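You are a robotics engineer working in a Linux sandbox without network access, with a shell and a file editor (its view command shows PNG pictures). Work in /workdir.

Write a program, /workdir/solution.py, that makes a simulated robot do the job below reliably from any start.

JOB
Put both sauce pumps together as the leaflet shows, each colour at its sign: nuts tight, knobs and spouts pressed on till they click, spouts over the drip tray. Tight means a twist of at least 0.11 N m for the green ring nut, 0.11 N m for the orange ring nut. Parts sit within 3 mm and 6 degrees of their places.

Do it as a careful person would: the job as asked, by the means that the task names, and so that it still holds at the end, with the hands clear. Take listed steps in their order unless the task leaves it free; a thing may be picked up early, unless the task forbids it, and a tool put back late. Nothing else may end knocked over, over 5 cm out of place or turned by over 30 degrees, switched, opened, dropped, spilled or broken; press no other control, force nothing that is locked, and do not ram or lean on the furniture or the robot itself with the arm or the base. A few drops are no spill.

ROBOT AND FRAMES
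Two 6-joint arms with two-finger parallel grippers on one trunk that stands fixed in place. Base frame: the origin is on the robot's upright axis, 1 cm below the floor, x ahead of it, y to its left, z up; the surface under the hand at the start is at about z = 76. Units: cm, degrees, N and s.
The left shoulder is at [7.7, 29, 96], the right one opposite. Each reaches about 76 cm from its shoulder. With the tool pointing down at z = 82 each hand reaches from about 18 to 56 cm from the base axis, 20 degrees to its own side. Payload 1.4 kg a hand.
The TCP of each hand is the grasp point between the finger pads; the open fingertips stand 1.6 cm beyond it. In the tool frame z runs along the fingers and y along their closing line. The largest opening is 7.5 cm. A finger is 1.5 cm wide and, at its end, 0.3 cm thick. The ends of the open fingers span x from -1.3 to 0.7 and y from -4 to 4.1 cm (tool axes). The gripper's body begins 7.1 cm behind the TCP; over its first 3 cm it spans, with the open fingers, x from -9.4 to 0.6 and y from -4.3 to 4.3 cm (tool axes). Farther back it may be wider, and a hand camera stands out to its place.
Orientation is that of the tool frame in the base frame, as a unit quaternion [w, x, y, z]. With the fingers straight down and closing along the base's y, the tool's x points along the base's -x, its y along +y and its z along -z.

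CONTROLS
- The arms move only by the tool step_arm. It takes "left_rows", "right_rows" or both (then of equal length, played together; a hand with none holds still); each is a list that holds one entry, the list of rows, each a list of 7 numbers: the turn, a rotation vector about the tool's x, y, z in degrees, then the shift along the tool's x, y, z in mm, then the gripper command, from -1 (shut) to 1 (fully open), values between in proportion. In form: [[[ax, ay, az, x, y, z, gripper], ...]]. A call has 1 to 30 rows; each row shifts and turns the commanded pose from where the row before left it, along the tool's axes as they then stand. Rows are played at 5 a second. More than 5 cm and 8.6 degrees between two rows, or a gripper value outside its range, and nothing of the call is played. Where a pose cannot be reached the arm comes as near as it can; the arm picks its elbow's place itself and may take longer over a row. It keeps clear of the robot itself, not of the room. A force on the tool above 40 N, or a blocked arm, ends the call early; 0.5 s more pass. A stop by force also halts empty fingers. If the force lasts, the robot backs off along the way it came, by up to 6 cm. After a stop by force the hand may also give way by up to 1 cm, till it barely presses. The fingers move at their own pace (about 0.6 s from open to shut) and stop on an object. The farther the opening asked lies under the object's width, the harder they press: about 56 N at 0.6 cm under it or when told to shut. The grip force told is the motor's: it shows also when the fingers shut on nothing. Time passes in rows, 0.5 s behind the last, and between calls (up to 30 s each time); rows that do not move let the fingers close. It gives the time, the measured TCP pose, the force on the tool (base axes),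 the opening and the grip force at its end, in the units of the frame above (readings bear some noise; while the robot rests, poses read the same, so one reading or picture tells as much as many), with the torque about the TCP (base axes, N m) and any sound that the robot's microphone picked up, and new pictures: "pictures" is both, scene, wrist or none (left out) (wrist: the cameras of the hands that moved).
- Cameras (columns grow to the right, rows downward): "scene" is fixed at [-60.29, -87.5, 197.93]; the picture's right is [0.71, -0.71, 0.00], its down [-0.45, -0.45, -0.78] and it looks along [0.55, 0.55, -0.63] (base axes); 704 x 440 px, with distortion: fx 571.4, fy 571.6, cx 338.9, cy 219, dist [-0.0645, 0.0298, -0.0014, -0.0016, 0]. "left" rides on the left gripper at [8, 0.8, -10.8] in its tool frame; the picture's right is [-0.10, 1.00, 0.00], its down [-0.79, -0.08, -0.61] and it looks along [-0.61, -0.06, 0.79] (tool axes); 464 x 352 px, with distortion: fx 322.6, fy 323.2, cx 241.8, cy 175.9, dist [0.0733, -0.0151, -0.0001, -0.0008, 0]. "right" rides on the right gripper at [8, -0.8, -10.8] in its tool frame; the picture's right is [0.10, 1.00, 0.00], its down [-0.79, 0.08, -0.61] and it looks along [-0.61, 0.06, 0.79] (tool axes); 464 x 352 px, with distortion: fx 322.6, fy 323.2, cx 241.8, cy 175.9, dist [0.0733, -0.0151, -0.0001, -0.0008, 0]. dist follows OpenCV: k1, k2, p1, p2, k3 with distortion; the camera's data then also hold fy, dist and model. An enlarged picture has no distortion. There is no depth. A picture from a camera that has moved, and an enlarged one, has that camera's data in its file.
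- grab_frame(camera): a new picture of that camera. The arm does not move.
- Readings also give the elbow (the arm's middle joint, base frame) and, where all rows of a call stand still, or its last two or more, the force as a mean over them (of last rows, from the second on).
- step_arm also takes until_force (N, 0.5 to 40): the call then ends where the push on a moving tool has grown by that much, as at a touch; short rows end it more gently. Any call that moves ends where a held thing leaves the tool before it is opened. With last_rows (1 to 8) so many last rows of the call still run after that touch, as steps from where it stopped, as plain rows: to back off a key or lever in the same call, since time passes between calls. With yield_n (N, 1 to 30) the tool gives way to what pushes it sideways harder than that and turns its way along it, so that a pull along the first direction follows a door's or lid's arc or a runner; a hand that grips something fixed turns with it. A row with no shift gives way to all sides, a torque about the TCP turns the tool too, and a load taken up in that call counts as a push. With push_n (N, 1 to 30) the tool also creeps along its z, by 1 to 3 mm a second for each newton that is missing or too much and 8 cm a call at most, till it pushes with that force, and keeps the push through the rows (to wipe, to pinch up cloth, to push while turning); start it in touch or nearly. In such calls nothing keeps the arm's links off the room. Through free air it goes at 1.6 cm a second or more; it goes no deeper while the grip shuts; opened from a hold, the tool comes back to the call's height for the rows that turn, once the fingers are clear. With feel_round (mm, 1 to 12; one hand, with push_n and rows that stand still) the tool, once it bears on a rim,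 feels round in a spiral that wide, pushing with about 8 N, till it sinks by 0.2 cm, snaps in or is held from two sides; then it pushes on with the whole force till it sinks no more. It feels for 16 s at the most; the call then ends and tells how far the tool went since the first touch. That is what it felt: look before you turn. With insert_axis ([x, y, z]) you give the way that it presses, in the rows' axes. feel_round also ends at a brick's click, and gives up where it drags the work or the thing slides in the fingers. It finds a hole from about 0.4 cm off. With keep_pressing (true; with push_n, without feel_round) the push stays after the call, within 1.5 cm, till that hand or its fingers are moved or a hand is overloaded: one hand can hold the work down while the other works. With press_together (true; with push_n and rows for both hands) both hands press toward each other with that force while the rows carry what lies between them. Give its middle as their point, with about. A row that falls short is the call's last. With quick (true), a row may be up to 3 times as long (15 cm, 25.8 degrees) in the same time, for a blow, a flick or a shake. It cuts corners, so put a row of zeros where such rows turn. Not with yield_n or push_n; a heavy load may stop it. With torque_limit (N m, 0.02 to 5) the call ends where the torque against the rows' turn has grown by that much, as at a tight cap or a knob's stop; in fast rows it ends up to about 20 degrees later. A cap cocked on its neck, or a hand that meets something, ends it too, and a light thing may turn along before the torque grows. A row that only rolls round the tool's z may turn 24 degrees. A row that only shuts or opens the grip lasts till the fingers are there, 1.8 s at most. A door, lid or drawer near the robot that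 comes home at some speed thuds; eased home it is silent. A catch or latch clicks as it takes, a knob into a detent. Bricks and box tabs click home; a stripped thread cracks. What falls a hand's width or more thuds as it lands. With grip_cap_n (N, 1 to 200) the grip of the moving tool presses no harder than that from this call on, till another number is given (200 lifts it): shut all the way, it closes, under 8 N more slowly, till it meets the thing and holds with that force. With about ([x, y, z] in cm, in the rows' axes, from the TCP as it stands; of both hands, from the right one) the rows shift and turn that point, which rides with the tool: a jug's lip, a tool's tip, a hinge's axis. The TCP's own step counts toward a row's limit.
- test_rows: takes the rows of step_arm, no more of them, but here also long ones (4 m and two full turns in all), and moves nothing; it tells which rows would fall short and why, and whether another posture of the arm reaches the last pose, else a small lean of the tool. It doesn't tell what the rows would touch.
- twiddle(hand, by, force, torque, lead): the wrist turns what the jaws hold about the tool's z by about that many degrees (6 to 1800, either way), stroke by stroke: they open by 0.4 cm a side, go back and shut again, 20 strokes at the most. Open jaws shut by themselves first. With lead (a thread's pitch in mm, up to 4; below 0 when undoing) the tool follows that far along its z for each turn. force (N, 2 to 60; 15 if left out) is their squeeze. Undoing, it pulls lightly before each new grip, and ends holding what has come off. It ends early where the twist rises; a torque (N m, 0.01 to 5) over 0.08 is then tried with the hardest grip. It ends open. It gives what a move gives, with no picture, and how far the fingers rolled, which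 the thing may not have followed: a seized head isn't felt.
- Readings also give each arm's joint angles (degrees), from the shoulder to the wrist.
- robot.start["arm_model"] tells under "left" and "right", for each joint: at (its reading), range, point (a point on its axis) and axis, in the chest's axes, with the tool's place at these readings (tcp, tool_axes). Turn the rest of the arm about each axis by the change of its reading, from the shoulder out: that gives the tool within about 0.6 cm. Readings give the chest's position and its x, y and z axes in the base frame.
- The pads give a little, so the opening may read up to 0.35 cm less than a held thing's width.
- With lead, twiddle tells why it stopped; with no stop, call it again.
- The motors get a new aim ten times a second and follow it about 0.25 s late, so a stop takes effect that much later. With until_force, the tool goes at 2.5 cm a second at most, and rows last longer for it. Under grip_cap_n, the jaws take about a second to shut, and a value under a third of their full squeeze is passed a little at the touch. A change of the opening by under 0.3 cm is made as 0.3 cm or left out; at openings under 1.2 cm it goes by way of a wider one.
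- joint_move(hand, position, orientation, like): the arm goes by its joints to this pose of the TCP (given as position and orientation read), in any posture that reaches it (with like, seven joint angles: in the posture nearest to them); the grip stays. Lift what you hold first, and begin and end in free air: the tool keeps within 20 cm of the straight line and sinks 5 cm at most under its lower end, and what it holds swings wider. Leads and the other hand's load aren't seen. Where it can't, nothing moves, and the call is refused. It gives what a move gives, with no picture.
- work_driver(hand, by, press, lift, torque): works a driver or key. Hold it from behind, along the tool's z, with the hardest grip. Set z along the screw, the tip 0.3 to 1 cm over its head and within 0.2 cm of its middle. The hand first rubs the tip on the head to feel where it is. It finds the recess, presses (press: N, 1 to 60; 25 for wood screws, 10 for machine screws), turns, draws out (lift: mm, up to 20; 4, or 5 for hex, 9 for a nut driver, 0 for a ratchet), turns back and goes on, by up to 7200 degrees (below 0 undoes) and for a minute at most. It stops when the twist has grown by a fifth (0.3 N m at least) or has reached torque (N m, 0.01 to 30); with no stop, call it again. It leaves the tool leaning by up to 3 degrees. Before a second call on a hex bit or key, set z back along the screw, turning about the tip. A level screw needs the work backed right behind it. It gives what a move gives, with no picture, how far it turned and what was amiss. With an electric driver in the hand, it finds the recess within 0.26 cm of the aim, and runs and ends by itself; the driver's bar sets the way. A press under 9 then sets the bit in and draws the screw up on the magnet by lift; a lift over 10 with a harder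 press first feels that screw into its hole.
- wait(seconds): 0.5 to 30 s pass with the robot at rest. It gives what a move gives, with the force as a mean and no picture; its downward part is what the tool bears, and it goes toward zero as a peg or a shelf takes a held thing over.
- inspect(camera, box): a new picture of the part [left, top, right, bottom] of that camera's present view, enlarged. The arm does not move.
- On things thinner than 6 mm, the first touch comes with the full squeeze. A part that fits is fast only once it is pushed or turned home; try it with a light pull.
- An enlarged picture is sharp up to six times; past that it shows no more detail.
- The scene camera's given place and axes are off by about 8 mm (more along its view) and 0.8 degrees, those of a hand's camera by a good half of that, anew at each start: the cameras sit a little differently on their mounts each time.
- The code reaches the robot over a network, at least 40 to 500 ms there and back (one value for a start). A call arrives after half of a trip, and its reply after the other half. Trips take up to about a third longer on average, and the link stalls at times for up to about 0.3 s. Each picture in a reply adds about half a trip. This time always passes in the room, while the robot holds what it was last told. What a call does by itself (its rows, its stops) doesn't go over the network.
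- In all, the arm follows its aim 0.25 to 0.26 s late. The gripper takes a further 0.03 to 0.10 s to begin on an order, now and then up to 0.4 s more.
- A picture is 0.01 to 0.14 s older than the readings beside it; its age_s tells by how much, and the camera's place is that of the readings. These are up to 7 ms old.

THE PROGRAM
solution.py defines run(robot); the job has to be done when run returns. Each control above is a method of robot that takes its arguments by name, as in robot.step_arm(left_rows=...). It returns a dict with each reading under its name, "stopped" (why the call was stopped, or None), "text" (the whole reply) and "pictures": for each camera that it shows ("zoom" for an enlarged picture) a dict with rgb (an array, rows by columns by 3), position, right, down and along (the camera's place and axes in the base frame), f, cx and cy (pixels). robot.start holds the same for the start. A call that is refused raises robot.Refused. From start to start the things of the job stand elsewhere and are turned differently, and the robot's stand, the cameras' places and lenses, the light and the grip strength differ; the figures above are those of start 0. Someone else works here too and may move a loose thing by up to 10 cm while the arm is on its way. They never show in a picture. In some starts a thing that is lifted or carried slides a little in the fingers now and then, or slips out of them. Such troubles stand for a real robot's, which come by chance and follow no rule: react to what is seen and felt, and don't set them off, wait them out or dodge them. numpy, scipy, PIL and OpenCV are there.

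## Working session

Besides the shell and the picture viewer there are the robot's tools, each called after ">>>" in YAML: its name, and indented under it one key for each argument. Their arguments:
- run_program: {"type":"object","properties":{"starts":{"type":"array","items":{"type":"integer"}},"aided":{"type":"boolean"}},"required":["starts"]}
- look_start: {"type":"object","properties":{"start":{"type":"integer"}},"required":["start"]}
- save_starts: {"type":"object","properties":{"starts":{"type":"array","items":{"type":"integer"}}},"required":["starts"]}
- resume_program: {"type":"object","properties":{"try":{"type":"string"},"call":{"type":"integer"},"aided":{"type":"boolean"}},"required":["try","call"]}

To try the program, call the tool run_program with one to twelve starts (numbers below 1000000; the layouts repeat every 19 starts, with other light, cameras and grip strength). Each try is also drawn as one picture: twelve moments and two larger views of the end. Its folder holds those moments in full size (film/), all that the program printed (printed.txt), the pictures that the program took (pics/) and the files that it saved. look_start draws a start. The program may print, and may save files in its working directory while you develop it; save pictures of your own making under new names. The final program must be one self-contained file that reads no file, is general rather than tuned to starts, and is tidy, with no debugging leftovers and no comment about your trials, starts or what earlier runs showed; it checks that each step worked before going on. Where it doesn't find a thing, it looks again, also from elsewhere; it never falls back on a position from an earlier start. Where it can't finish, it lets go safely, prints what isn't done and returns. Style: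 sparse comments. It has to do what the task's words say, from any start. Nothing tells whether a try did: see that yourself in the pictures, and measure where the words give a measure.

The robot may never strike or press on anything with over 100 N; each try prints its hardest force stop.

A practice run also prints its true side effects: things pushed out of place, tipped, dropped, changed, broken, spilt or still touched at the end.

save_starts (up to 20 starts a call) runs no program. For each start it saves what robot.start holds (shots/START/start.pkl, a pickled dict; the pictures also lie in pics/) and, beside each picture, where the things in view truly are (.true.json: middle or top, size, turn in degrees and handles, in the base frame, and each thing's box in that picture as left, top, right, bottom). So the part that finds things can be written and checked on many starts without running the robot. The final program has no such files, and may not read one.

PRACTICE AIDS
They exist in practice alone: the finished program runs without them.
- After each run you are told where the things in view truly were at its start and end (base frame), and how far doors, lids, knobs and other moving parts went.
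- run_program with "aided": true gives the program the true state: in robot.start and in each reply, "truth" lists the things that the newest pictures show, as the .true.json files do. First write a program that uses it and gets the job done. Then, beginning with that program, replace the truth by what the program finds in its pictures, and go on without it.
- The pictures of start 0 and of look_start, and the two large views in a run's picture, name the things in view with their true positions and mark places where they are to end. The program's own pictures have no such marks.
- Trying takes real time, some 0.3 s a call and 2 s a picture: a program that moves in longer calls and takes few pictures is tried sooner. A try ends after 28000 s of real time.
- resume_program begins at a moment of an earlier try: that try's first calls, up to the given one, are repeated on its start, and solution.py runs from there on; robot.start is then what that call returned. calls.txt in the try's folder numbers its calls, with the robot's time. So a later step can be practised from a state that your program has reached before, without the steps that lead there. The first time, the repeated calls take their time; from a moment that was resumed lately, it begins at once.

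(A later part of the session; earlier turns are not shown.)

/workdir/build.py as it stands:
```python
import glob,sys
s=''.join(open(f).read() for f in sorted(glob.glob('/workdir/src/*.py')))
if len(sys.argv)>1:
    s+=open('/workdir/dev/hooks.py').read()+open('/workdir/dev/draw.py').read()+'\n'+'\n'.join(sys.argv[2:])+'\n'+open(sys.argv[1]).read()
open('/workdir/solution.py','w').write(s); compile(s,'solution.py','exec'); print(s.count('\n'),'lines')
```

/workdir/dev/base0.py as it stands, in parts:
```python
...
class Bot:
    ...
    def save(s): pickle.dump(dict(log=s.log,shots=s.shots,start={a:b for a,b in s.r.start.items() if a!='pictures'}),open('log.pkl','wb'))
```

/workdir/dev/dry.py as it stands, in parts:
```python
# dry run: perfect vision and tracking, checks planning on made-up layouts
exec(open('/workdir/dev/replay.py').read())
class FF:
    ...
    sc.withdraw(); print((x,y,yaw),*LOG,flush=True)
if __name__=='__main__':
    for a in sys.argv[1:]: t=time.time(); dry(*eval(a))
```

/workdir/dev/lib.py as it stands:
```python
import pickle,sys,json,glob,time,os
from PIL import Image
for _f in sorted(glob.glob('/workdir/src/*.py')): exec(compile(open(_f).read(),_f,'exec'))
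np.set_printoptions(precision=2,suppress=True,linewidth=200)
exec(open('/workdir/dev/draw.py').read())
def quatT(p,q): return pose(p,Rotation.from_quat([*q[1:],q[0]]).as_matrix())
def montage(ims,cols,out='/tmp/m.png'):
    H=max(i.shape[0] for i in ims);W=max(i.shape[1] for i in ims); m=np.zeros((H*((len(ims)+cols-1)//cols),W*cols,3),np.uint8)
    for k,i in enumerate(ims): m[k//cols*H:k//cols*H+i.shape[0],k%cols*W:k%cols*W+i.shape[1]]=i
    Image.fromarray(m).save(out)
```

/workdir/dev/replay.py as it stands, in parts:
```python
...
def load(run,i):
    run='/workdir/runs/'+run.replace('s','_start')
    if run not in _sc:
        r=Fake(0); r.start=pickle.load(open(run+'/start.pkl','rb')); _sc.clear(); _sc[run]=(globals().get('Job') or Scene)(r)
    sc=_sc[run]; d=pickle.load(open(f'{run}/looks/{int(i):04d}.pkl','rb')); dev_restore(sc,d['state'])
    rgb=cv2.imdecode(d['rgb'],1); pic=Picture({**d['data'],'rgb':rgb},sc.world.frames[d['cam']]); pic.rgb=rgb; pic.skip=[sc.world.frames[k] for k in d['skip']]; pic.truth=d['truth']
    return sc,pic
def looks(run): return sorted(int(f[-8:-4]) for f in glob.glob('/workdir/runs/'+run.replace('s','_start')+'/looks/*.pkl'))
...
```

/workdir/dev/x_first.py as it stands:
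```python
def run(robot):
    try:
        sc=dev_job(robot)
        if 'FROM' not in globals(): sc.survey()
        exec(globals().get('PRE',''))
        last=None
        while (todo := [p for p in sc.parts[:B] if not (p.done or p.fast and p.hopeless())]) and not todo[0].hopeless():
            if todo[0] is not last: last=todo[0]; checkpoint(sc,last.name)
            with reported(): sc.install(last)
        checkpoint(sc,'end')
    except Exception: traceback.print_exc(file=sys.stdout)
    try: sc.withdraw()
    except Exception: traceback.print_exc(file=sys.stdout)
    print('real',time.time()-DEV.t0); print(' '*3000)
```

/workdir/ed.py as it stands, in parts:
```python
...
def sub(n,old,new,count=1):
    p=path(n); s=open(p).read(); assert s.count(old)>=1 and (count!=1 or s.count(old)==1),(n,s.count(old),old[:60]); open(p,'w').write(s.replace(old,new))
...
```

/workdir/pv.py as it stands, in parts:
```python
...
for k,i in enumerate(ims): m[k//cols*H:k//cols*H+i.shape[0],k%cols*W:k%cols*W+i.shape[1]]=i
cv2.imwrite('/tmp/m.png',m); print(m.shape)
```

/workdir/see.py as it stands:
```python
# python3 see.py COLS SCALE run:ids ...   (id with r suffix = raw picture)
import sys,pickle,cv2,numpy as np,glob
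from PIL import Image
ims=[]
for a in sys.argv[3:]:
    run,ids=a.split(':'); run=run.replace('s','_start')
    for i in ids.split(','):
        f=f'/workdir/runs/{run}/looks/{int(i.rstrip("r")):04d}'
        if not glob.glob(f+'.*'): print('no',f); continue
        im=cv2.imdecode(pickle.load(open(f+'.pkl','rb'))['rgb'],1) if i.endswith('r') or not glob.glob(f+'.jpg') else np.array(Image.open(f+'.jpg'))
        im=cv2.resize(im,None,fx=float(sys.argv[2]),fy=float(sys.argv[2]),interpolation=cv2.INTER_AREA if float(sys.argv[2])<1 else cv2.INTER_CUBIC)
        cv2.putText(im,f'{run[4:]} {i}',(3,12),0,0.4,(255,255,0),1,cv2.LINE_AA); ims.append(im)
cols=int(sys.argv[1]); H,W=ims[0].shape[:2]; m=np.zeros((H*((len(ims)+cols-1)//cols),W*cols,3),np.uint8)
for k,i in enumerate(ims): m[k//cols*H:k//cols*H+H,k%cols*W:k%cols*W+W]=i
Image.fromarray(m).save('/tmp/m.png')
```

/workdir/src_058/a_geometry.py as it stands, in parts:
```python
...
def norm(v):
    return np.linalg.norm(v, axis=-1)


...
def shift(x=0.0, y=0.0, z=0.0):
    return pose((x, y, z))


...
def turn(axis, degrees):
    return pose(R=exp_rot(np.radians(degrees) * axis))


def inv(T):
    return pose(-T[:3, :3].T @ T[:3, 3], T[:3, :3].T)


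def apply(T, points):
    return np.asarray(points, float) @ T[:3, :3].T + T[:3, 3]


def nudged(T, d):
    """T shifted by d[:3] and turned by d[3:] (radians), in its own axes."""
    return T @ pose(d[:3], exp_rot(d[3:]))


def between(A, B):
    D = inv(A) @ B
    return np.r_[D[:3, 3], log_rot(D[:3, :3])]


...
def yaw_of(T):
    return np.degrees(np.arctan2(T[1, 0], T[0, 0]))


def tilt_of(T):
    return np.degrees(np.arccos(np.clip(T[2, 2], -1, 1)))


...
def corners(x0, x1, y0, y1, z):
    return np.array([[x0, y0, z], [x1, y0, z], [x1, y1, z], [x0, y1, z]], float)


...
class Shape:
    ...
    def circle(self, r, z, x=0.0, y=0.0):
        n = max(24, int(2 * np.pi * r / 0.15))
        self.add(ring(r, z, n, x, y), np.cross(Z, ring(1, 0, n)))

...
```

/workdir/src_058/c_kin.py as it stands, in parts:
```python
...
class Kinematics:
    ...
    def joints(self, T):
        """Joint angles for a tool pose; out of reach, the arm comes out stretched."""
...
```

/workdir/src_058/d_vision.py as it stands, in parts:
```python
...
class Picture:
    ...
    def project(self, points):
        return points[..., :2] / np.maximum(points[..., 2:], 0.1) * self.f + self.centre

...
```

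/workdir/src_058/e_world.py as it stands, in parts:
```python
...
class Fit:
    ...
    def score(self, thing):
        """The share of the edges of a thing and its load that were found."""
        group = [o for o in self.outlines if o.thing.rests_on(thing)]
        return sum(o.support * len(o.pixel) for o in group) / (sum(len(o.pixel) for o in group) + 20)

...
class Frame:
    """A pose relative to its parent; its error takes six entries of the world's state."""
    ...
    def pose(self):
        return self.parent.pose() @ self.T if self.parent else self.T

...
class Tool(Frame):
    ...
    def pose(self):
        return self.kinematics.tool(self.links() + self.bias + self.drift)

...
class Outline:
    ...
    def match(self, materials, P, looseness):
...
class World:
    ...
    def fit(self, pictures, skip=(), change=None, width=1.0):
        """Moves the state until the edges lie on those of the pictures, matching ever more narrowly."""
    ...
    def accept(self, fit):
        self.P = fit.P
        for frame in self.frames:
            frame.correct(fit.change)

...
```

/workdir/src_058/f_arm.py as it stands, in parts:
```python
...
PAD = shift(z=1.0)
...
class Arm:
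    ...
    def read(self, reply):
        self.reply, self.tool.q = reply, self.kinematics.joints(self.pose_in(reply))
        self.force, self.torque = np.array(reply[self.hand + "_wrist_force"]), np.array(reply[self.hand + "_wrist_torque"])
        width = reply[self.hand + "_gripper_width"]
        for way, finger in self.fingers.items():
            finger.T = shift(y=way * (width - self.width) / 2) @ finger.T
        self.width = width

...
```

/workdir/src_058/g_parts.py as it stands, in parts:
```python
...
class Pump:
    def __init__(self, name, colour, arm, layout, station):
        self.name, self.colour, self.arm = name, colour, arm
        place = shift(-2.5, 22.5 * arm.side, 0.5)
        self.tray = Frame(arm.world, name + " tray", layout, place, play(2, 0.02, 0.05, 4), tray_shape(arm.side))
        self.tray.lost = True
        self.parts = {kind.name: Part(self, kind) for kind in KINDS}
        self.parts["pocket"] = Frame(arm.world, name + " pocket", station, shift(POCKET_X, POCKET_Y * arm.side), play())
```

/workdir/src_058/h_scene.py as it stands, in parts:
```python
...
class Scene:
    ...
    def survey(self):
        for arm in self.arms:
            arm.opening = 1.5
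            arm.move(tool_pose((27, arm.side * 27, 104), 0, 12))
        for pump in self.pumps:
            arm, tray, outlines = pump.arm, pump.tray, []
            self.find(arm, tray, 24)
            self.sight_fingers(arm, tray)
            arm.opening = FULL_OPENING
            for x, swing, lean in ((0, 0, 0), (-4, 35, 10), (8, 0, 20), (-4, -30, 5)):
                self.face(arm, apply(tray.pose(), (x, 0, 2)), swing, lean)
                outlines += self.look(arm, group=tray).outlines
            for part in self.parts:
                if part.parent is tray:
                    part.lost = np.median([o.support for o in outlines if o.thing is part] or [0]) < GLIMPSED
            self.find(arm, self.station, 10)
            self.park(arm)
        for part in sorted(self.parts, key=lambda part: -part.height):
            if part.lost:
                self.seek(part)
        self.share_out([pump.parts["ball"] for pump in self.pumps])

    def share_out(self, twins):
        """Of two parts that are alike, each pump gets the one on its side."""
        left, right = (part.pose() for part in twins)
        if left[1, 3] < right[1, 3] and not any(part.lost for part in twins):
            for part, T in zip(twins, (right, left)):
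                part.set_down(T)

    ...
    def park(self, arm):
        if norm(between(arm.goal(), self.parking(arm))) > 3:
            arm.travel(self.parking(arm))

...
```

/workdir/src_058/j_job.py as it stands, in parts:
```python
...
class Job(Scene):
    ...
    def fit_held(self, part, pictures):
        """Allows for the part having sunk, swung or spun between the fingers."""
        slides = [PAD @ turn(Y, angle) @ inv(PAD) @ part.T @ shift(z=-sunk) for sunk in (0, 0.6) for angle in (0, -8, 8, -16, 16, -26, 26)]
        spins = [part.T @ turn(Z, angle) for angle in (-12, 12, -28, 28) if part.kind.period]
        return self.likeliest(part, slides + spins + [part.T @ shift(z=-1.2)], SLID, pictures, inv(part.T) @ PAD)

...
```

```bash
cd /workdir && cat ed.py | head -30; cat > e.py <<'E'
from ed import *
sub('g','''        place = shift(-2.5, 22.5 * arm.side, 0.5)
        self.tray = Frame(arm.world, name + " tray", layout, place, play''','''        self.place = shift(-2.5, 22.5 * arm.side, 0.5)
        self.tray = Frame(arm.world, name + " tray", layout, self.place, play''')
sub('h','''            self.park(arm)
        for part in sorted(''','''            self.park(arm)
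        self.place_stand()
        for part in sorted(''')
sub('h','''    def share_out(self, twins):''','''    def place_stand(self):
        """The leaflet stands square behind the row of the station and the trays."""
        middles = [self.station.T] + [pump.tray.T @ inv(pump.place) for pump in self.pumps]
        x, y, yaw = np.median([(*T[:2, 3], yaw_of(T)) for T in middles], axis=0)
        self.stand.T = shift(x, y) @ turn(Z, yaw)

    def share_out(self, twins):''')
E
python3 e.py; python3 build.py dev/x_first.py 'A,B=0,20'; cat > /tmp/b.py <<'E'
exec(open('/workdir/dev/replay.py').read())
from PIL import Image
ims=[]
for run in sys.argv[1:]:
    best=[]
    for i in looks(run):
        d=pickle.load(open('/workdir/runs/'+run.replace('s','_start')+f'/looks/{i:04d}.pkl','rb'))
        if d['data']['f']>400 or i<60: continue
        sc,pic=load(run,i); sc.place_stand()
        M=inv(pic.camera.pose())@sc.stand.pose()
        for y in (24,-24):
            p=apply(M,[[16.8,y,14.4]]); px=pic.project(p)[0]
            if p[0,2]>5 and 40<px[0]<420 and 40<px[1]<260: best.append((y,px[1],i,px))
    for y in (24,-24):
        c=sorted((b[1:] for b in best if b[0]==y),key=lambda b:b[0])
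        for _,i,px in c[:1]:
            sc,pic=load(run,i); sc.world.accept(sc.fit(pic)); sc.place_stand(); M=inv(pic.camera.pose())@sc.stand.pose(); im=cv2.resize(pic.rgb,None,fx=3,fy=3,interpolation=cv2.INTER_CUBIC)
            for z in (13.3,15.5):
                c=corners(16.8,20,-24,24,z)
                for a,b in zip(c,np.roll(c,1,0)):
                    for q in apply(M,np.linspace(a,b,int(3*norm(a-b)))):
                        if q[2]>3: cv2.circle(im,tuple(int(v*3) for v in pic.project(q)),1,(0,255,255),-1)
            u,v=(px*3).astype(int); im=im[v-120:v+120,u-120:u+120][::-1,::-1].copy(); cv2.putText(im,f'{run} {i}',(3,12),0,0.45,(255,255,0),1)
            ims.append(im)
while len(ims)%6: ims.append(0*ims[0])
Image.fromarray(np.vstack([np.hstack(ims[i:i+6]) for i in range(0,len(ims),6)])).save('/tmp/m.png')
E
python3 /tmp/b.py 059s48 059s17 059s16 059s49 044s41 055s12 055s13 055s14 045s8
```

```text
# usage inside python: from ed import sub; sub('f_arm', old, new)
import glob
def path(n): 
    g=glob.glob(f'/workdir/src/{n}*.py') or glob.glob(f'/workdir/dev/{n}*.py'); assert len(g)==1,g; return g[0]
def sub(n,old,new,count=1):
    p=path(n); s=open(p).read(); assert s.count(old)>=1 and (count!=1 or s.count(old)==1),(n,s.count(old),old[:60]); open(p,'w').write(s.replace(old,new))
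def redo(n,name,new,cls=None):
    """replace a def (method or function) by name"""
    import ast
    p=path(n); s=open(p).read(); t=ast.parse(s); L=s.split('\n')
    scope=[c for c in t.body if isinstance(c,ast.ClassDef) and c.name==cls][0] if cls else t
    f=[x for x in ast.walk(scope) if isinstance(x,(ast.FunctionDef,ast.ClassDef)) and x.name==name]; assert len(f)==1,(name,len(f)); f=f[0]
    a=min([f.lineno]+[d.lineno for d in f.decorator_list])-1
    L[a:f.end_lineno+(0 if new.strip() else 1)]=new.strip('\n').split('\n') if new.strip() else []; open(p,'w').write('\n'.join(L))
2319 lines
```

View /tmp/m.png

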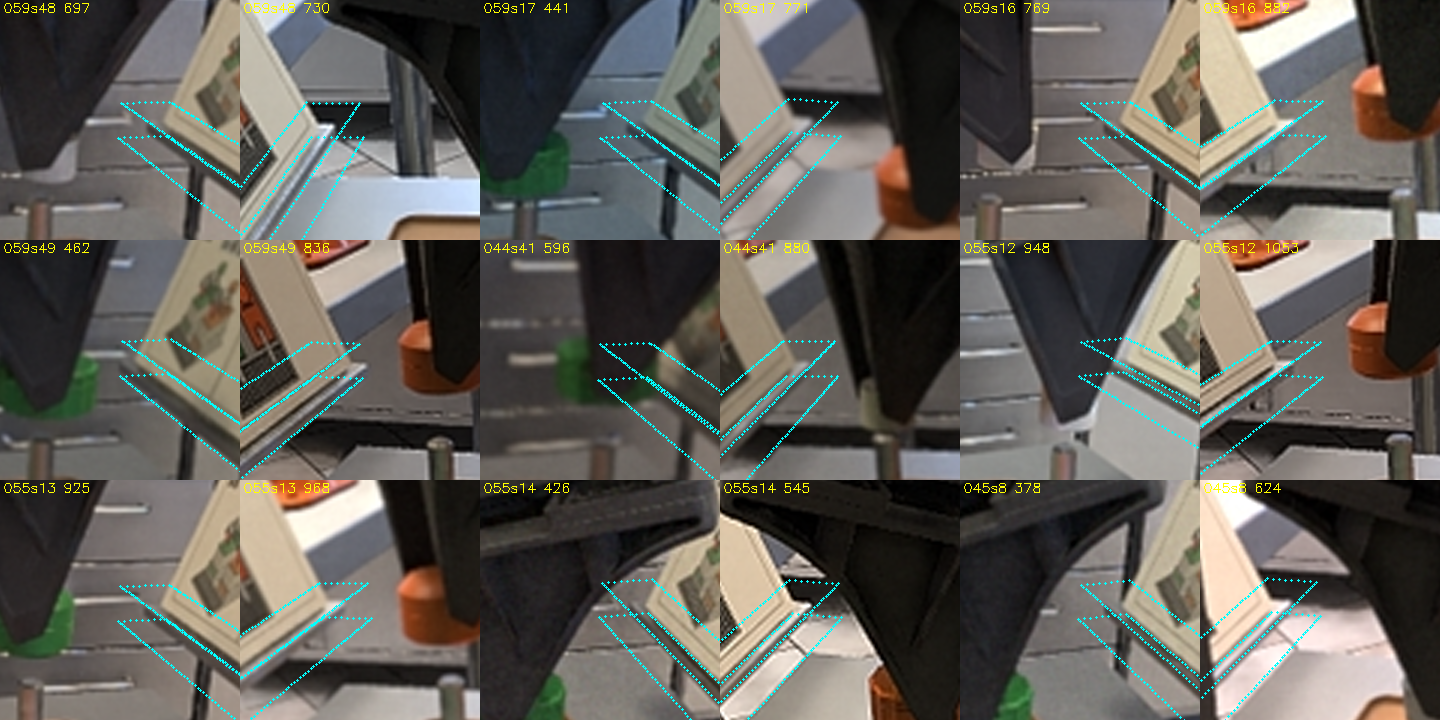

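```bash
cd /workdir && awk '/== green spring/{f=1} /== orange spring/{f=0} f' runs/059_start17/printed.txt | grep -v "look\|Mz" | cut -c1-170; cat > /tmp/f.py <<'E'
exec(open('/workdir/dev/replay.py').read())
import json
sc,_=load('059s17',looks('059s17')[0]); sc=Job(sc.arms[0].robot); arm=sc.arms[0]
fs=sorted(glob.glob('/workdir/runs/058_start17/pics/*zoom.json'),key=lambda f:int(f.split('/')[-1].split('_')[0]))
for i in (137,139,141,143):
    c=json.load(open(fs[i])); T=pose(c['position'],Rotation.from_matrix(np.transpose([c['right'],c['down'],c['along']])).as_matrix())@inv(arm.camera.T)
    print(i,T[:3,3],180-tilt_of(T),np.degrees(arm.kinematics.joints(T)))
import re
for d in sorted(glob.glob('/workdir/runs/05[59]_start*')+glob.glob('/workdir/runs/04[45]_start*')):
    plan={}; out=[]
    for l in open(d+'/printed.txt'):
        if m:=re.match(r'  to_seat\[\d+\] (\w+ \w+) \w+ cost \d+ lean (\d+)',l): plan[m[1]]=int(m[2])
        if (m:=re.match(r'  sight\[\d+\] (\w+ \w+) .* lean ([\d.]+)',l)) and m[1] in plan:
            if abs(float(m[2])-plan[m[1]])>4: out.append(f'{m[1][0]}{m[1].split()[1]} {plan.pop(m[1])}>{float(m[2]):.0f}')
    print(d[-10:],*out,sep=' | ')
E
python3 /tmp/f.py
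```

```text
== green spring @call 304 t=655 real=690
  to_seat[304] green spring left cost 1 lean 15 pad [0.  0.  3.3] goal [50.04 12.81 84.82] yaw -9.0 tilt 0.2
  travel[305] right to [ 28. -34. 102.] err [ 0.05 -0.02 -0.29] q [-10. -11.  15.  72.   3. -12.]
  travel[306] left to [31.93 27.13 83.49] err [-0.02  0.1  -0.17] q [-6.  4. 45. 23. -0.  5.]
  sees[307] green spring True 0.65 [32.15 27.04 75.19] yaw 7.4 tilt 0.3
  settle[308] err [-0.04 -0.13  0.07] F [-0.5  0.2  1. ]
  sees[309] green spring True 0.72 [32.08 27.01 75.2 ] yaw 7.4 tilt 0.5
  reach[310] left err [-0.07 -0.01  0.08] F [-0.3 -1.1  0.5]
  grip[311] left (0, 30.0) width 2.09 F [-1.2 -0.9  1. ] grip 29.3
  move[312] left err [ 0.12 -0.04  0.02] F [-0.1  0.  -1.2] M [-0.03 -0.02  0.02]
  move[314] left err [-0.18 -0.1  -0.2 ] F [ 2.8 -0.5  0.4] M [0.05 0.07 0.02]
  travel[314] left to [49.67 12.95 92.41] err [-0.18 -0.1  -0.2 ] q [-22.  43. -32.  62.  -0.   5.]
  travel[315] right to [ 44.58 -10.64  95.82] err [-0.06 -0.13 -0.01] q [ 21.  21.  -3.  47.  27. -51.]
  likeliest[318] green spring score 0.44 proof 0.75 station 0.74
  sight[318] green spring 0.44 off [-0.28 -0.24  8.29] yaw 0.7 tilt 1.4 pad [-0.14  0.03  3.17] lean 15.0
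  settle[322] err [ 0.05 -0.07  0.02] F [ 2.  -0.3  0.4]
  likeliest[324] green spring score 0.36 proof 0.49 station 0.74
  sight[324] green spring 0.36 off [ 0.04 -0.18  7.93] yaw 0.1 tilt 0.5 pad [-0.14  0.02  3.18] lean 15.1
  settle[327] err [-0.03  0.07  0.01] F [ 1.   0.8 -0.6]
  likeliest[329] green spring score 0.34 proof 0.55 station 0.74
  sight[329] green spring 0.34 off [-0.05  0.07  7.91] yaw 0.2 tilt 0.5 pad [-0.15  0.02  3.19] lean 15.4
  move[330] left err [ 0.02 -0.01  0.15] F [ 4.5 -2.4  0.2] M [ 0.01  0.11 -0.02]
  work_in[330] True rise 6.64 goal 6.90 miss 0.02
  move[331] left err [-0.03  0.04  0.1 ] F [0.6 0.  0.5] M [0.02 0.06 0.01]
  work_in[331] True rise 5.35 goal 5.65 miss 0.06
  grip[332] left (3.4000000000000004,) width 3.39 F [ 0.4 -1.1  0.1] grip 0.0
  move[333] left err [-0.08  0.1  -0.08] F [-1.9  1.6 -1.7] M [-0.04 -0.05 -0.02]
  likeliest[335] green spring score 0.06 proof 0.39 station 0.67
  sticks_out[335] False 0.34 rise 0.00
137 [33.13 27.11 81.97] 17.135617836809217 [-7.04  6.33 46.85 19.69  0.43  4.39]
139 [50.66 12.09 91.94] 16.7868502956739 [-22.29  43.46 -32.09  61.85  -0.38   6.21]
141 [50.97 12.59 91.4 ] 17.614651293294827 [-21.63  42.7  -29.46  59.15  -0.23   5.96]
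143 [34.03 27.07 83.89] 6.58532401016123 [-8.48 14.84 30.82 38.73  3.44  3.16]
44_start40
44_start41 | gbarrel 65>88 | ospring 35>39 | opiston 35>43
45_start10 | gspring 20>6
45_start11 | gjar 20>24
045_start8
045_start9
55_start12 | gspring 25>39
55_start13 | gball 20>36 | oball 30>38 | gpiston 25>19
55_start14
55_start15
59_start16
59_start17
59_start48 | gspring 15>21
59_start49
```

```bash
cd /workdir && for r in 045_start10 055_start12 059_start48; do grep -E "sight.*green spring" runs/$r/printed.txt | head -4 | cut -c1-150; done; grep -hE "sight.* spring" runs/05[59]*/printed.txt runs/04[45]*/printed.txt | awk '{printf "%s ", $4}'; python3 see.py 4 0.8 059s17:317,318,323,324,328,329
```

```text
  sight[277] green spring 0.48 off [ 0.31 -0.21  9.19] yaw -0.4 tilt 0.8 pad [ 0.07 -0.09  3.26] lean 14.6
  sight[283] green spring 0.37 off [-0.05 -0.13  7.8 ] yaw 0.0 tilt 0.7 pad [ 0.08 -0.08  3.25] lean 14.5
  sight[289] green spring 0.36 off [ 0.01 -0.07  7.81] yaw -0.1 tilt 0.0 pad [ 0.07 -0.08  3.24] lean 14.5
  sight[313] green spring 0.29 off [ 1.22 -0.49  8.06] yaw 0.4 tilt 12.8 pad [-0.43  0.26  3.61] lean 6.4
  sight[450] green spring 0.44 off [ 0.04 -0.05  8.72] yaw 0.1 tilt 0.2 pad [-0.33 -0.    2.96] lean 24.4
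  sight[454] green spring 0.47 off [-0.48 -0.16  7.09] yaw 3.0 tilt 14.9 pad [-0.75 -0.04  3.6 ] lean 39.2
  sight[457] green spring 0.42 off [0.3  0.12 9.11] yaw -1.7 tilt 15.5 pad [-0.35 -0.01  2.9 ] lean 24.3
  sight[460] green spring 0.48 off [-0.49 -0.22  7.11] yaw 4.9 tilt 16.0 pad [-0.81 -0.04  3.5 ] lean 39.7
  sight[298] green spring 0.51 off [-0.07 -0.12  8.35] yaw -0.9 tilt 1.0 pad [-0.09  0.05  3.23] lean 15.2
  sight[302] green spring 0.47 off [-0.32 -0.03  7.01] yaw 2.6 tilt 6.0 pad [-0.3   0.08  4.11] lean 20.6
  sight[305] green spring 0.53 off [ 0.14 -0.01  8.82] yaw -1.7 tilt 4.1 pad [-0.2   0.06  3.25] lean 16.9
  sight[308] green spring 0.40 off [ 0.07 -0.04  7.91] yaw -0.2 tilt 0.8 pad [-0.18  0.06  3.26] lean 16.2
0.44 0.47 0.42 0.48 0.49 0.53 0.54 0.45 0.47 0.49 0.48 0.47 0.49 0.54 0.36 0.51 0.40 0.37 0.39 0.38 0.56 0.38 0.50 0.51 0.55 0.51 0.54 0.43 0.52 0.52 0.48 0.44 0.36 0.34 0.42 0.40 0.51 0.47 0.53 0.40 0.25 0.37 0.38 0.30 0.40 0.40 0.55 0.53 0.51 0.40 0.48 0.43 0.39 0.35 0.47 0.49 0.36 0.40 0.38 0.32 0.40 0.41 0.47 0.46 0.54 0.35 0.36 0.45 0.44 0.49 0.44 0.48 0.37 0.36 0.29 0.25 0.33 0.44 0.48 0.49 0.47 0.36 0.51 0.46 0.53 0.48 0.42 0.50 0.47 0.39 0.50 0.47 0.39 0.44 0.49 0.47 0.43 0.34 
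```

View /tmp/m.png

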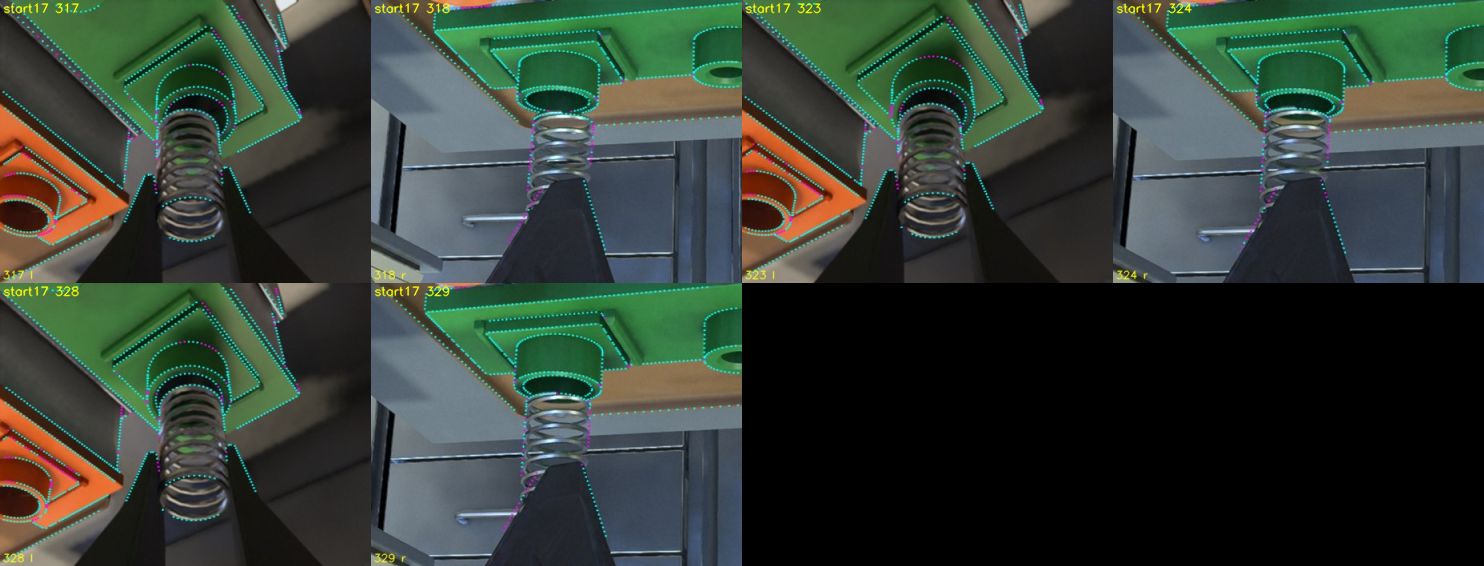

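```bash
cd /workdir && nproc && cat > dev/spr.py <<'E'
exec(open('/workdir/dev/replay.py').read())
import re,multiprocessing as mp
cases=[]
for d in sorted(glob.glob('/workdir/runs/05[59]_start*')+glob.glob('/workdir/runs/04[45]_start*')+glob.glob('/workdir/runs/06*_start*')):
    seen=collections.Counter()
    for l in open(d+'/printed.txt'):
        if m:=re.match(r'  sight\[(\d+)\] (\w+) spring',l):
            seen[m[2]]+=1
            if seen[m[2]]<=2: cases.append((d.split('/')[-1].replace('_start','s'),int(m[1]),8+(m[2]=='orange'),seen[m[2]]))
def setup(run,i,k):
    sc,b=load(run,i); sc,a=load(run,i-1); return sc,sc.parts[k],[a,b]
def one(c):
    run,i,k,n=c; out=f'{run} {i} #{n}:'
    for ang,sunk in ((0,0),(10,0),(-10,0),(0,0.5)):
        sc,p,pics=setup(run,i,k); true=p.T.copy()
        p.T=PAD@turn(Y,ang)@inv(PAD)@p.T@shift(z=sunk)
        f=sc.world.fit(pics); base=f.score(p); e0=between(true,nudged(p.T,f.change[p.at]))
        f=sc.fit_held(p,pics); e=between(true,nudged(p.T,f.change[p.at]))
        out+=f' | {base:.2f}>{f.score(p):.2f} xy{norm(e[:2]):.2f} z{e[2]:+.1f} t{np.degrees(norm(e[3:5])):2.0f}'
    return out
if __name__=='__main__':
    with mp.Pool(4) as P:
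        for o in P.imap(one,cases): print(o,flush=True)
E
time OMP_NUM_THREADS=1 OPENBLAS_NUM_THREADS=1 timeout 570 python3 dev/spr.py
```

```text
2
044s40 308 #1: | 0.36>0.36 xy0.17 z+0.0 t 1 | 0.14>0.40 xy0.23 z-0.3 t 2 | 0.23>0.38 xy0.27 z-0.4 t 5 | 0.28>0.40 xy0.25 z-0.5 t 3
044s40 313 #2: | 0.40>0.40 xy0.01 z+0.0 t 0 | 0.18>0.42 xy0.09 z-0.8 t 2 | 0.19>0.43 xy0.03 z+0.0 t 1 | 0.29>0.43 xy0.02 z-0.0 t 1
044s40 363 #1: | 0.47>0.47 xy0.15 z+0.1 t 1 | 0.22>0.48 xy0.16 z+0.1 t 1 | 0.27>0.48 xy0.17 z+0.1 t 1 | 0.27>0.49 xy0.16 z+0.1 t 1
044s40 369 #2: | 0.33>0.46 xy0.21 z-0.8 t 5 | 0.11>0.46 xy0.21 z-0.8 t 5 | 0.18>0.42 xy0.13 z-0.7 t 4 | 0.25>0.45 xy0.20 z-0.8 t 5
044s41 475 #1: | 0.35>0.35 xy0.04 z+0.0 t 1 | 0.37>0.37 xy0.52 z+0.0 t 9 | 0.31>0.31 xy0.45 z+0.1 t 9 | 0.18>0.37 xy0.35 z+0.0 t 8
044s41 479 #2: | 0.36>0.36 xy0.00 z+0.0 t 0 | 0.37>0.37 xy0.53 z+0.0 t 9 | 0.24>0.44 xy1.14 z-0.1 t13 | 0.24>0.43 xy1.14 z-0.1 t14
044s41 500 #1: | 0.45>0.45 xy0.14 z+0.1 t 0 | 0.23>0.43 xy0.16 z-0.0 t 1 | 0.15>0.43 xy0.17 z-0.1 t 1 | 0.32>0.47 xy0.19 z-0.0 t 0
044s41 506 #2: | 0.30>0.44 xy0.28 z-0.9 t 6 | 0.09>0.43 xy0.28 z-1.0 t 7 | 0.15>0.42 xy0.18 z-0.9 t 5 | 0.28>0.42 xy0.26 z-1.0 t 7
045s10 277 #1: | 0.48>0.48 xy0.05 z-0.0 t 0 | 0.20>0.50 xy0.05 z-0.1 t 1 | 0.22>0.50 xy0.04 z-0.1 t 1 | 0.30>0.51 xy0.05 z-0.1 t 1
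045s10 283 #2: | 0.37>0.37 xy0.04 z+0.0 t 1 | 0.21>0.45 xy0.33 z-0.6 t 8 | 0.19>0.44 xy0.25 z-0.6 t 6 | 0.29>0.45 xy0.30 z-0.7 t 8
045s11 278 #1: | 0.48>0.48 xy0.02 z-0.0 t 0 | 0.22>0.48 xy0.03 z-0.0 t 1 | 0.28>0.50 xy0.00 z-0.0 t 1 | 0.29>0.51 xy0.02 z-0.0 t 1
045s11 283 #2: | 0.49>0.49 xy0.01 z-0.0 t 0 | 0.18>0.48 xy0.02 z-0.0 t 1 | 0.21>0.47 xy0.03 z-0.0 t 1 | 0.27>0.48 xy0.03 z-0.0 t 0
045s11 322 #1: | 0.53>0.53 xy0.20 z+0.1 t 0 | 0.33>0.57 xy0.23 z+0.0 t 1 | 0.27>0.57 xy0.24 z+0.0 t 1 | 0.30>0.57 xy0.27 z+0.0 t 1
045s11 328 #2: | 0.35>0.48 xy0.08 z-0.7 t 2 | 0.18>0.49 xy0.05 z-0.7 t 2 | 0.15>0.48 xy0.07 z-0.7 t 3 | 0.35>0.47 xy0.09 z-0.7 t 3
045s8 262 #1: | 0.50>0.50 xy0.06 z-0.0 t 0 | 0.27>0.51 xy0.04 z+0.0 t 1 | 0.24>0.51 xy0.03 z-0.1 t 1 | 0.33>0.52 xy0.03 z-0.0 t 1
045s8 266 #2: | 0.47>0.47 xy0.03 z-0.0 t 1 | 0.21>0.50 xy0.17 z-1.0 t 4 | 0.21>0.50 xy0.31 z-1.0 t 7 | 0.32>0.51 xy0.17 z-1.0 t 4
045s8 290 #1: | 0.50>0.50 xy0.18 z+0.0 t 1 | 0.27>0.54 xy0.22 z-0.1 t 0 | 0.20>0.54 xy0.22 z-0.1 t 0 | 0.25>0.54 xy0.22 z-0.1 t 0
045s8 295 #2: | 0.47>0.47 xy0.01 z-0.0 t 1 | 0.18>0.51 xy0.04 z-0.1 t 3 | 0.13>0.49 xy0.05 z-0.1 t 2 | 0.25>0.52 xy0.05 z-0.1 t 3
045s9 340 #1: | 0.44>0.44 xy0.04 z+0.0 t 1 | 0.43>0.43 xy0.19 z+0.0 t 5 | 0.20>0.52 xy0.14 z-0.6 t 4 | 0.31>0.53 xy0.12 z-0.6 t 3
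045s9 346 #2: | 0.49>0.49 xy0.04 z-0.0 t 0 | 0.21>0.50 xy0.07 z-0.0 t 1 | 0.32>0.51 xy0.08 z-0.0 t 1 | 0.29>0.51 xy0.08 z-0.0 t 1
045s9 371 #1: | 0.43>0.43 xy0.17 z+0.1 t 1 | 0.20>0.46 xy0.21 z+0.0 t 0 | 0.17>0.48 xy0.24 z+0.0 t 1 | 0.35>0.48 xy0.22 z+0.0 t 1
045s9 375 #2: | 0.34>0.34 xy0.02 z-0.0 t 0 | 0.15>0.44 xy0.14 z-0.5 t 4 | 0.16>0.44 xy0.13 z-0.6 t 3 | 0.30>0.44 xy0.14 z-0.6 t 4
055s12 450 #1: | 0.44>0.44 xy0.14 z+0.1 t 0 | 0.14>0.46 xy0.15 z+0.1 t 1 | 0.20>0.46 xy0.14 z+0.1 t 1 | 0.25>0.46 xy0.13 z+0.1 t 1
055s12 454 #2: | 0.32>0.47 xy0.53 z-0.7 t15 | 0.17>0.47 xy0.53 z-0.7 t15 | 0.17>0.47 xy0.35 z-0.7 t 9 | 0.24>0.48 xy0.35 z-0.7 t10
055s12 485 #1: | 0.49>0.49 xy0.04 z+0.1 t 0 | 0.26>0.49 xy0.12 z-0.4 t 3 | 0.30>0.50 xy0.11 z+0.0 t 1 | 0.36>0.51 xy0.09 z+0.1 t 1
055s12 490 #2: | 0.53>0.53 xy0.02 z+0.0 t 0 | 0.42>0.56 xy0.04 z+0.0 t 2 | 0.28>0.57 xy0.04 z+0.0 t 2 | 0.35>0.55 xy0.04 z+0.0 t 1
055s13 328 #1: | 0.54>0.54 xy0.03 z-0.1 t 1 | 0.36>0.56 xy0.05 z-0.1 t 1 | 0.32>0.56 xy0.04 z-0.1 t 1 | 0.32>0.56 xy0.05 z-0.1 t 1
055s13 333 #2: | 0.45>0.45 xy0.03 z-0.0 t 1 | 0.29>0.49 xy0.15 z-0.8 t 2 | 0.24>0.49 xy0.07 z-0.0 t 1 | 0.32>0.49 xy0.18 z-0.8 t 3
055s13 361 #1: | 0.49>0.49 xy0.19 z+0.0 t 1 | 0.15>0.48 xy0.18 z+0.0 t 1 | 0.32>0.49 xy0.19 z+0.0 t 1 | 0.47>0.47 xy0.13 z+0.2 t 0
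055s13 365 #2: | 0.48>0.48 xy0.03 z-0.0 t 0 | 0.12>0.46 xy0.07 z-0.1 t 1 | 0.23>0.45 xy0.08 z-0.1 t 1 | 0.36>0.36 xy0.02 z+0.5 t 0
055s14 287 #1: | 0.47>0.47 xy0.05 z+0.0 t 0 | 0.22>0.47 xy0.05 z+0.0 t 1 | 0.19>0.48 xy0.06 z+0.0 t 0 | 0.34>0.47 xy0.05 z+0.0 t 2
055s14 292 #2: | 0.34>0.49 xy0.15 z-0.8 t 4 | 0.16>0.49 xy0.15 z-0.8 t 4 | 0.07>0.48 xy0.14 z-0.8 t 4 | 0.31>0.49 xy0.15 z-0.8 t 4
055s14 350 #1: | 0.56>0.56 xy0.11 z-0.0 t 0 | 0.28>0.58 xy0.14 z-0.1 t 3 | 0.33>0.57 xy0.12 z-0.0 t 1 | 0.27>0.57 xy0.14 z-0.1 t 3
055s14 356 #2: | 0.38>0.38 xy0.02 z-0.0 t 0 | 0.14>0.46 xy0.17 z-0.2 t 4 | 0.18>0.45 xy0.24 z-0.1 t 4 | 0.29>0.45 xy0.16 z-0.3 t 4
055s15 324 #1: | 0.50>0.50 xy0.13 z+0.0 t 1 | 0.17>0.52 xy0.17 z+0.1 t 1 | 0.43>0.43 xy0.40 z+0.0 t 7 | 0.45>0.45 xy0.06 z+0.3 t 1
055s15 328 #2: | 0.51>0.51 xy0.01 z+0.0 t 0 | 0.22>0.50 xy0.02 z+0.0 t 1 | 0.26>0.50 xy0.02 z+0.1 t 1 | 0.31>0.50 xy0.02 z+0.1 t 1
055s15 350 #1: | 0.55>0.55 xy0.08 z+0.1 t 1 | 0.24>0.53 xy0.14 z+0.0 t 1 | 0.33>0.53 xy0.14 z+0.0 t 1 | 0.35>0.54 xy0.14 z+0.0 t 1
055s15 355 #2: | 0.51>0.51 xy0.01 z-0.0 t 0 | 0.29>0.52 xy0.02 z-0.0 t 1 | 0.20>0.53 xy0.04 z-0.0 t 1 | 0.34>0.52 xy0.02 z-0.0 t 1
059s16 312 #1: | 0.54>0.54 xy0.20 z+0.1 t 1 | 0.23>0.55 xy0.20 z+0.1 t 1 | 0.35>0.54 xy0.20 z+0.2 t 1 | 0.37>0.54 xy0.18 z+0.2 t 1
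059s16 317 #2: | 0.43>0.43 xy0.01 z-0.0 t 1 | 0.20>0.52 xy0.12 z-0.8 t 4 | 0.18>0.53 xy0.12 z-0.7 t 3 | 0.33>0.51 xy0.11 z-0.7 t 4
059s16 340 #1: | 0.52>0.52 xy0.10 z+0.0 t 1 | 0.20>0.55 xy0.14 z+0.1 t 1 | 0.53>0.53 xy0.26 z+0.0 t 4 | 0.36>0.55 xy0.14 z+0.1 t 1
059s16 346 #2: | 0.52>0.52 xy0.01 z+0.0 t 0 | 0.26>0.53 xy0.01 z+0.0 t 0 | 0.28>0.56 xy0.03 z-0.0 t 1 | 0.35>0.57 xy0.02 z-0.0 t 1
059s17 318 #1: | 0.44>0.44 xy0.05 z+0.1 t 0 | 0.21>0.46 xy0.07 z+0.0 t 1 | 0.24>0.45 xy0.06 z+0.0 t 1 | 0.32>0.46 xy0.06 z+0.0 t 1
059s17 324 #2: | 0.36>0.36 xy0.02 z-0.0 t 0 | 0.18>0.47 xy0.34 z-0.8 t 9 | 0.15>0.47 xy0.34 z-0.8 t 8 | 0.35>0.47 xy0.33 z-0.8 t10
059s17 364 #1: | 0.42>0.42 xy0.11 z+0.0 t 1 | 0.18>0.47 xy0.24 z-0.9 t 5 | 0.23>0.46 xy0.18 z-0.8 t 4 | 0.35>0.35 xy0.10 z+0.4 t 1
059s17 369 #2: | 0.40>0.40 xy0.02 z-0.0 t 0 | 0.12>0.50 xy0.29 z-0.8 t 6 | 0.22>0.49 xy0.26 z-0.8 t 6 | 0.31>0.51 xy0.29 z-0.9 t 6
059s48 298 #1: | 0.51>0.51 xy0.07 z-0.0 t 0 | 0.23>0.52 xy0.08 z-0.0 t 0 | 0.21>0.52 xy0.07 z-0.0 t 0 | 0.29>0.52 xy0.08 z-0.0 t 0
059s48 302 #2: | 0.35>0.47 xy0.21 z-0.9 t 6 | 0.17>0.47 xy0.21 z-0.9 t 6 | 0.13>0.46 xy0.14 z-0.8 t 4 | 0.30>0.48 xy0.21 z-0.9 t 5
real	9m30.016s
user	0m0.321s
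sys	0m0.049s
```

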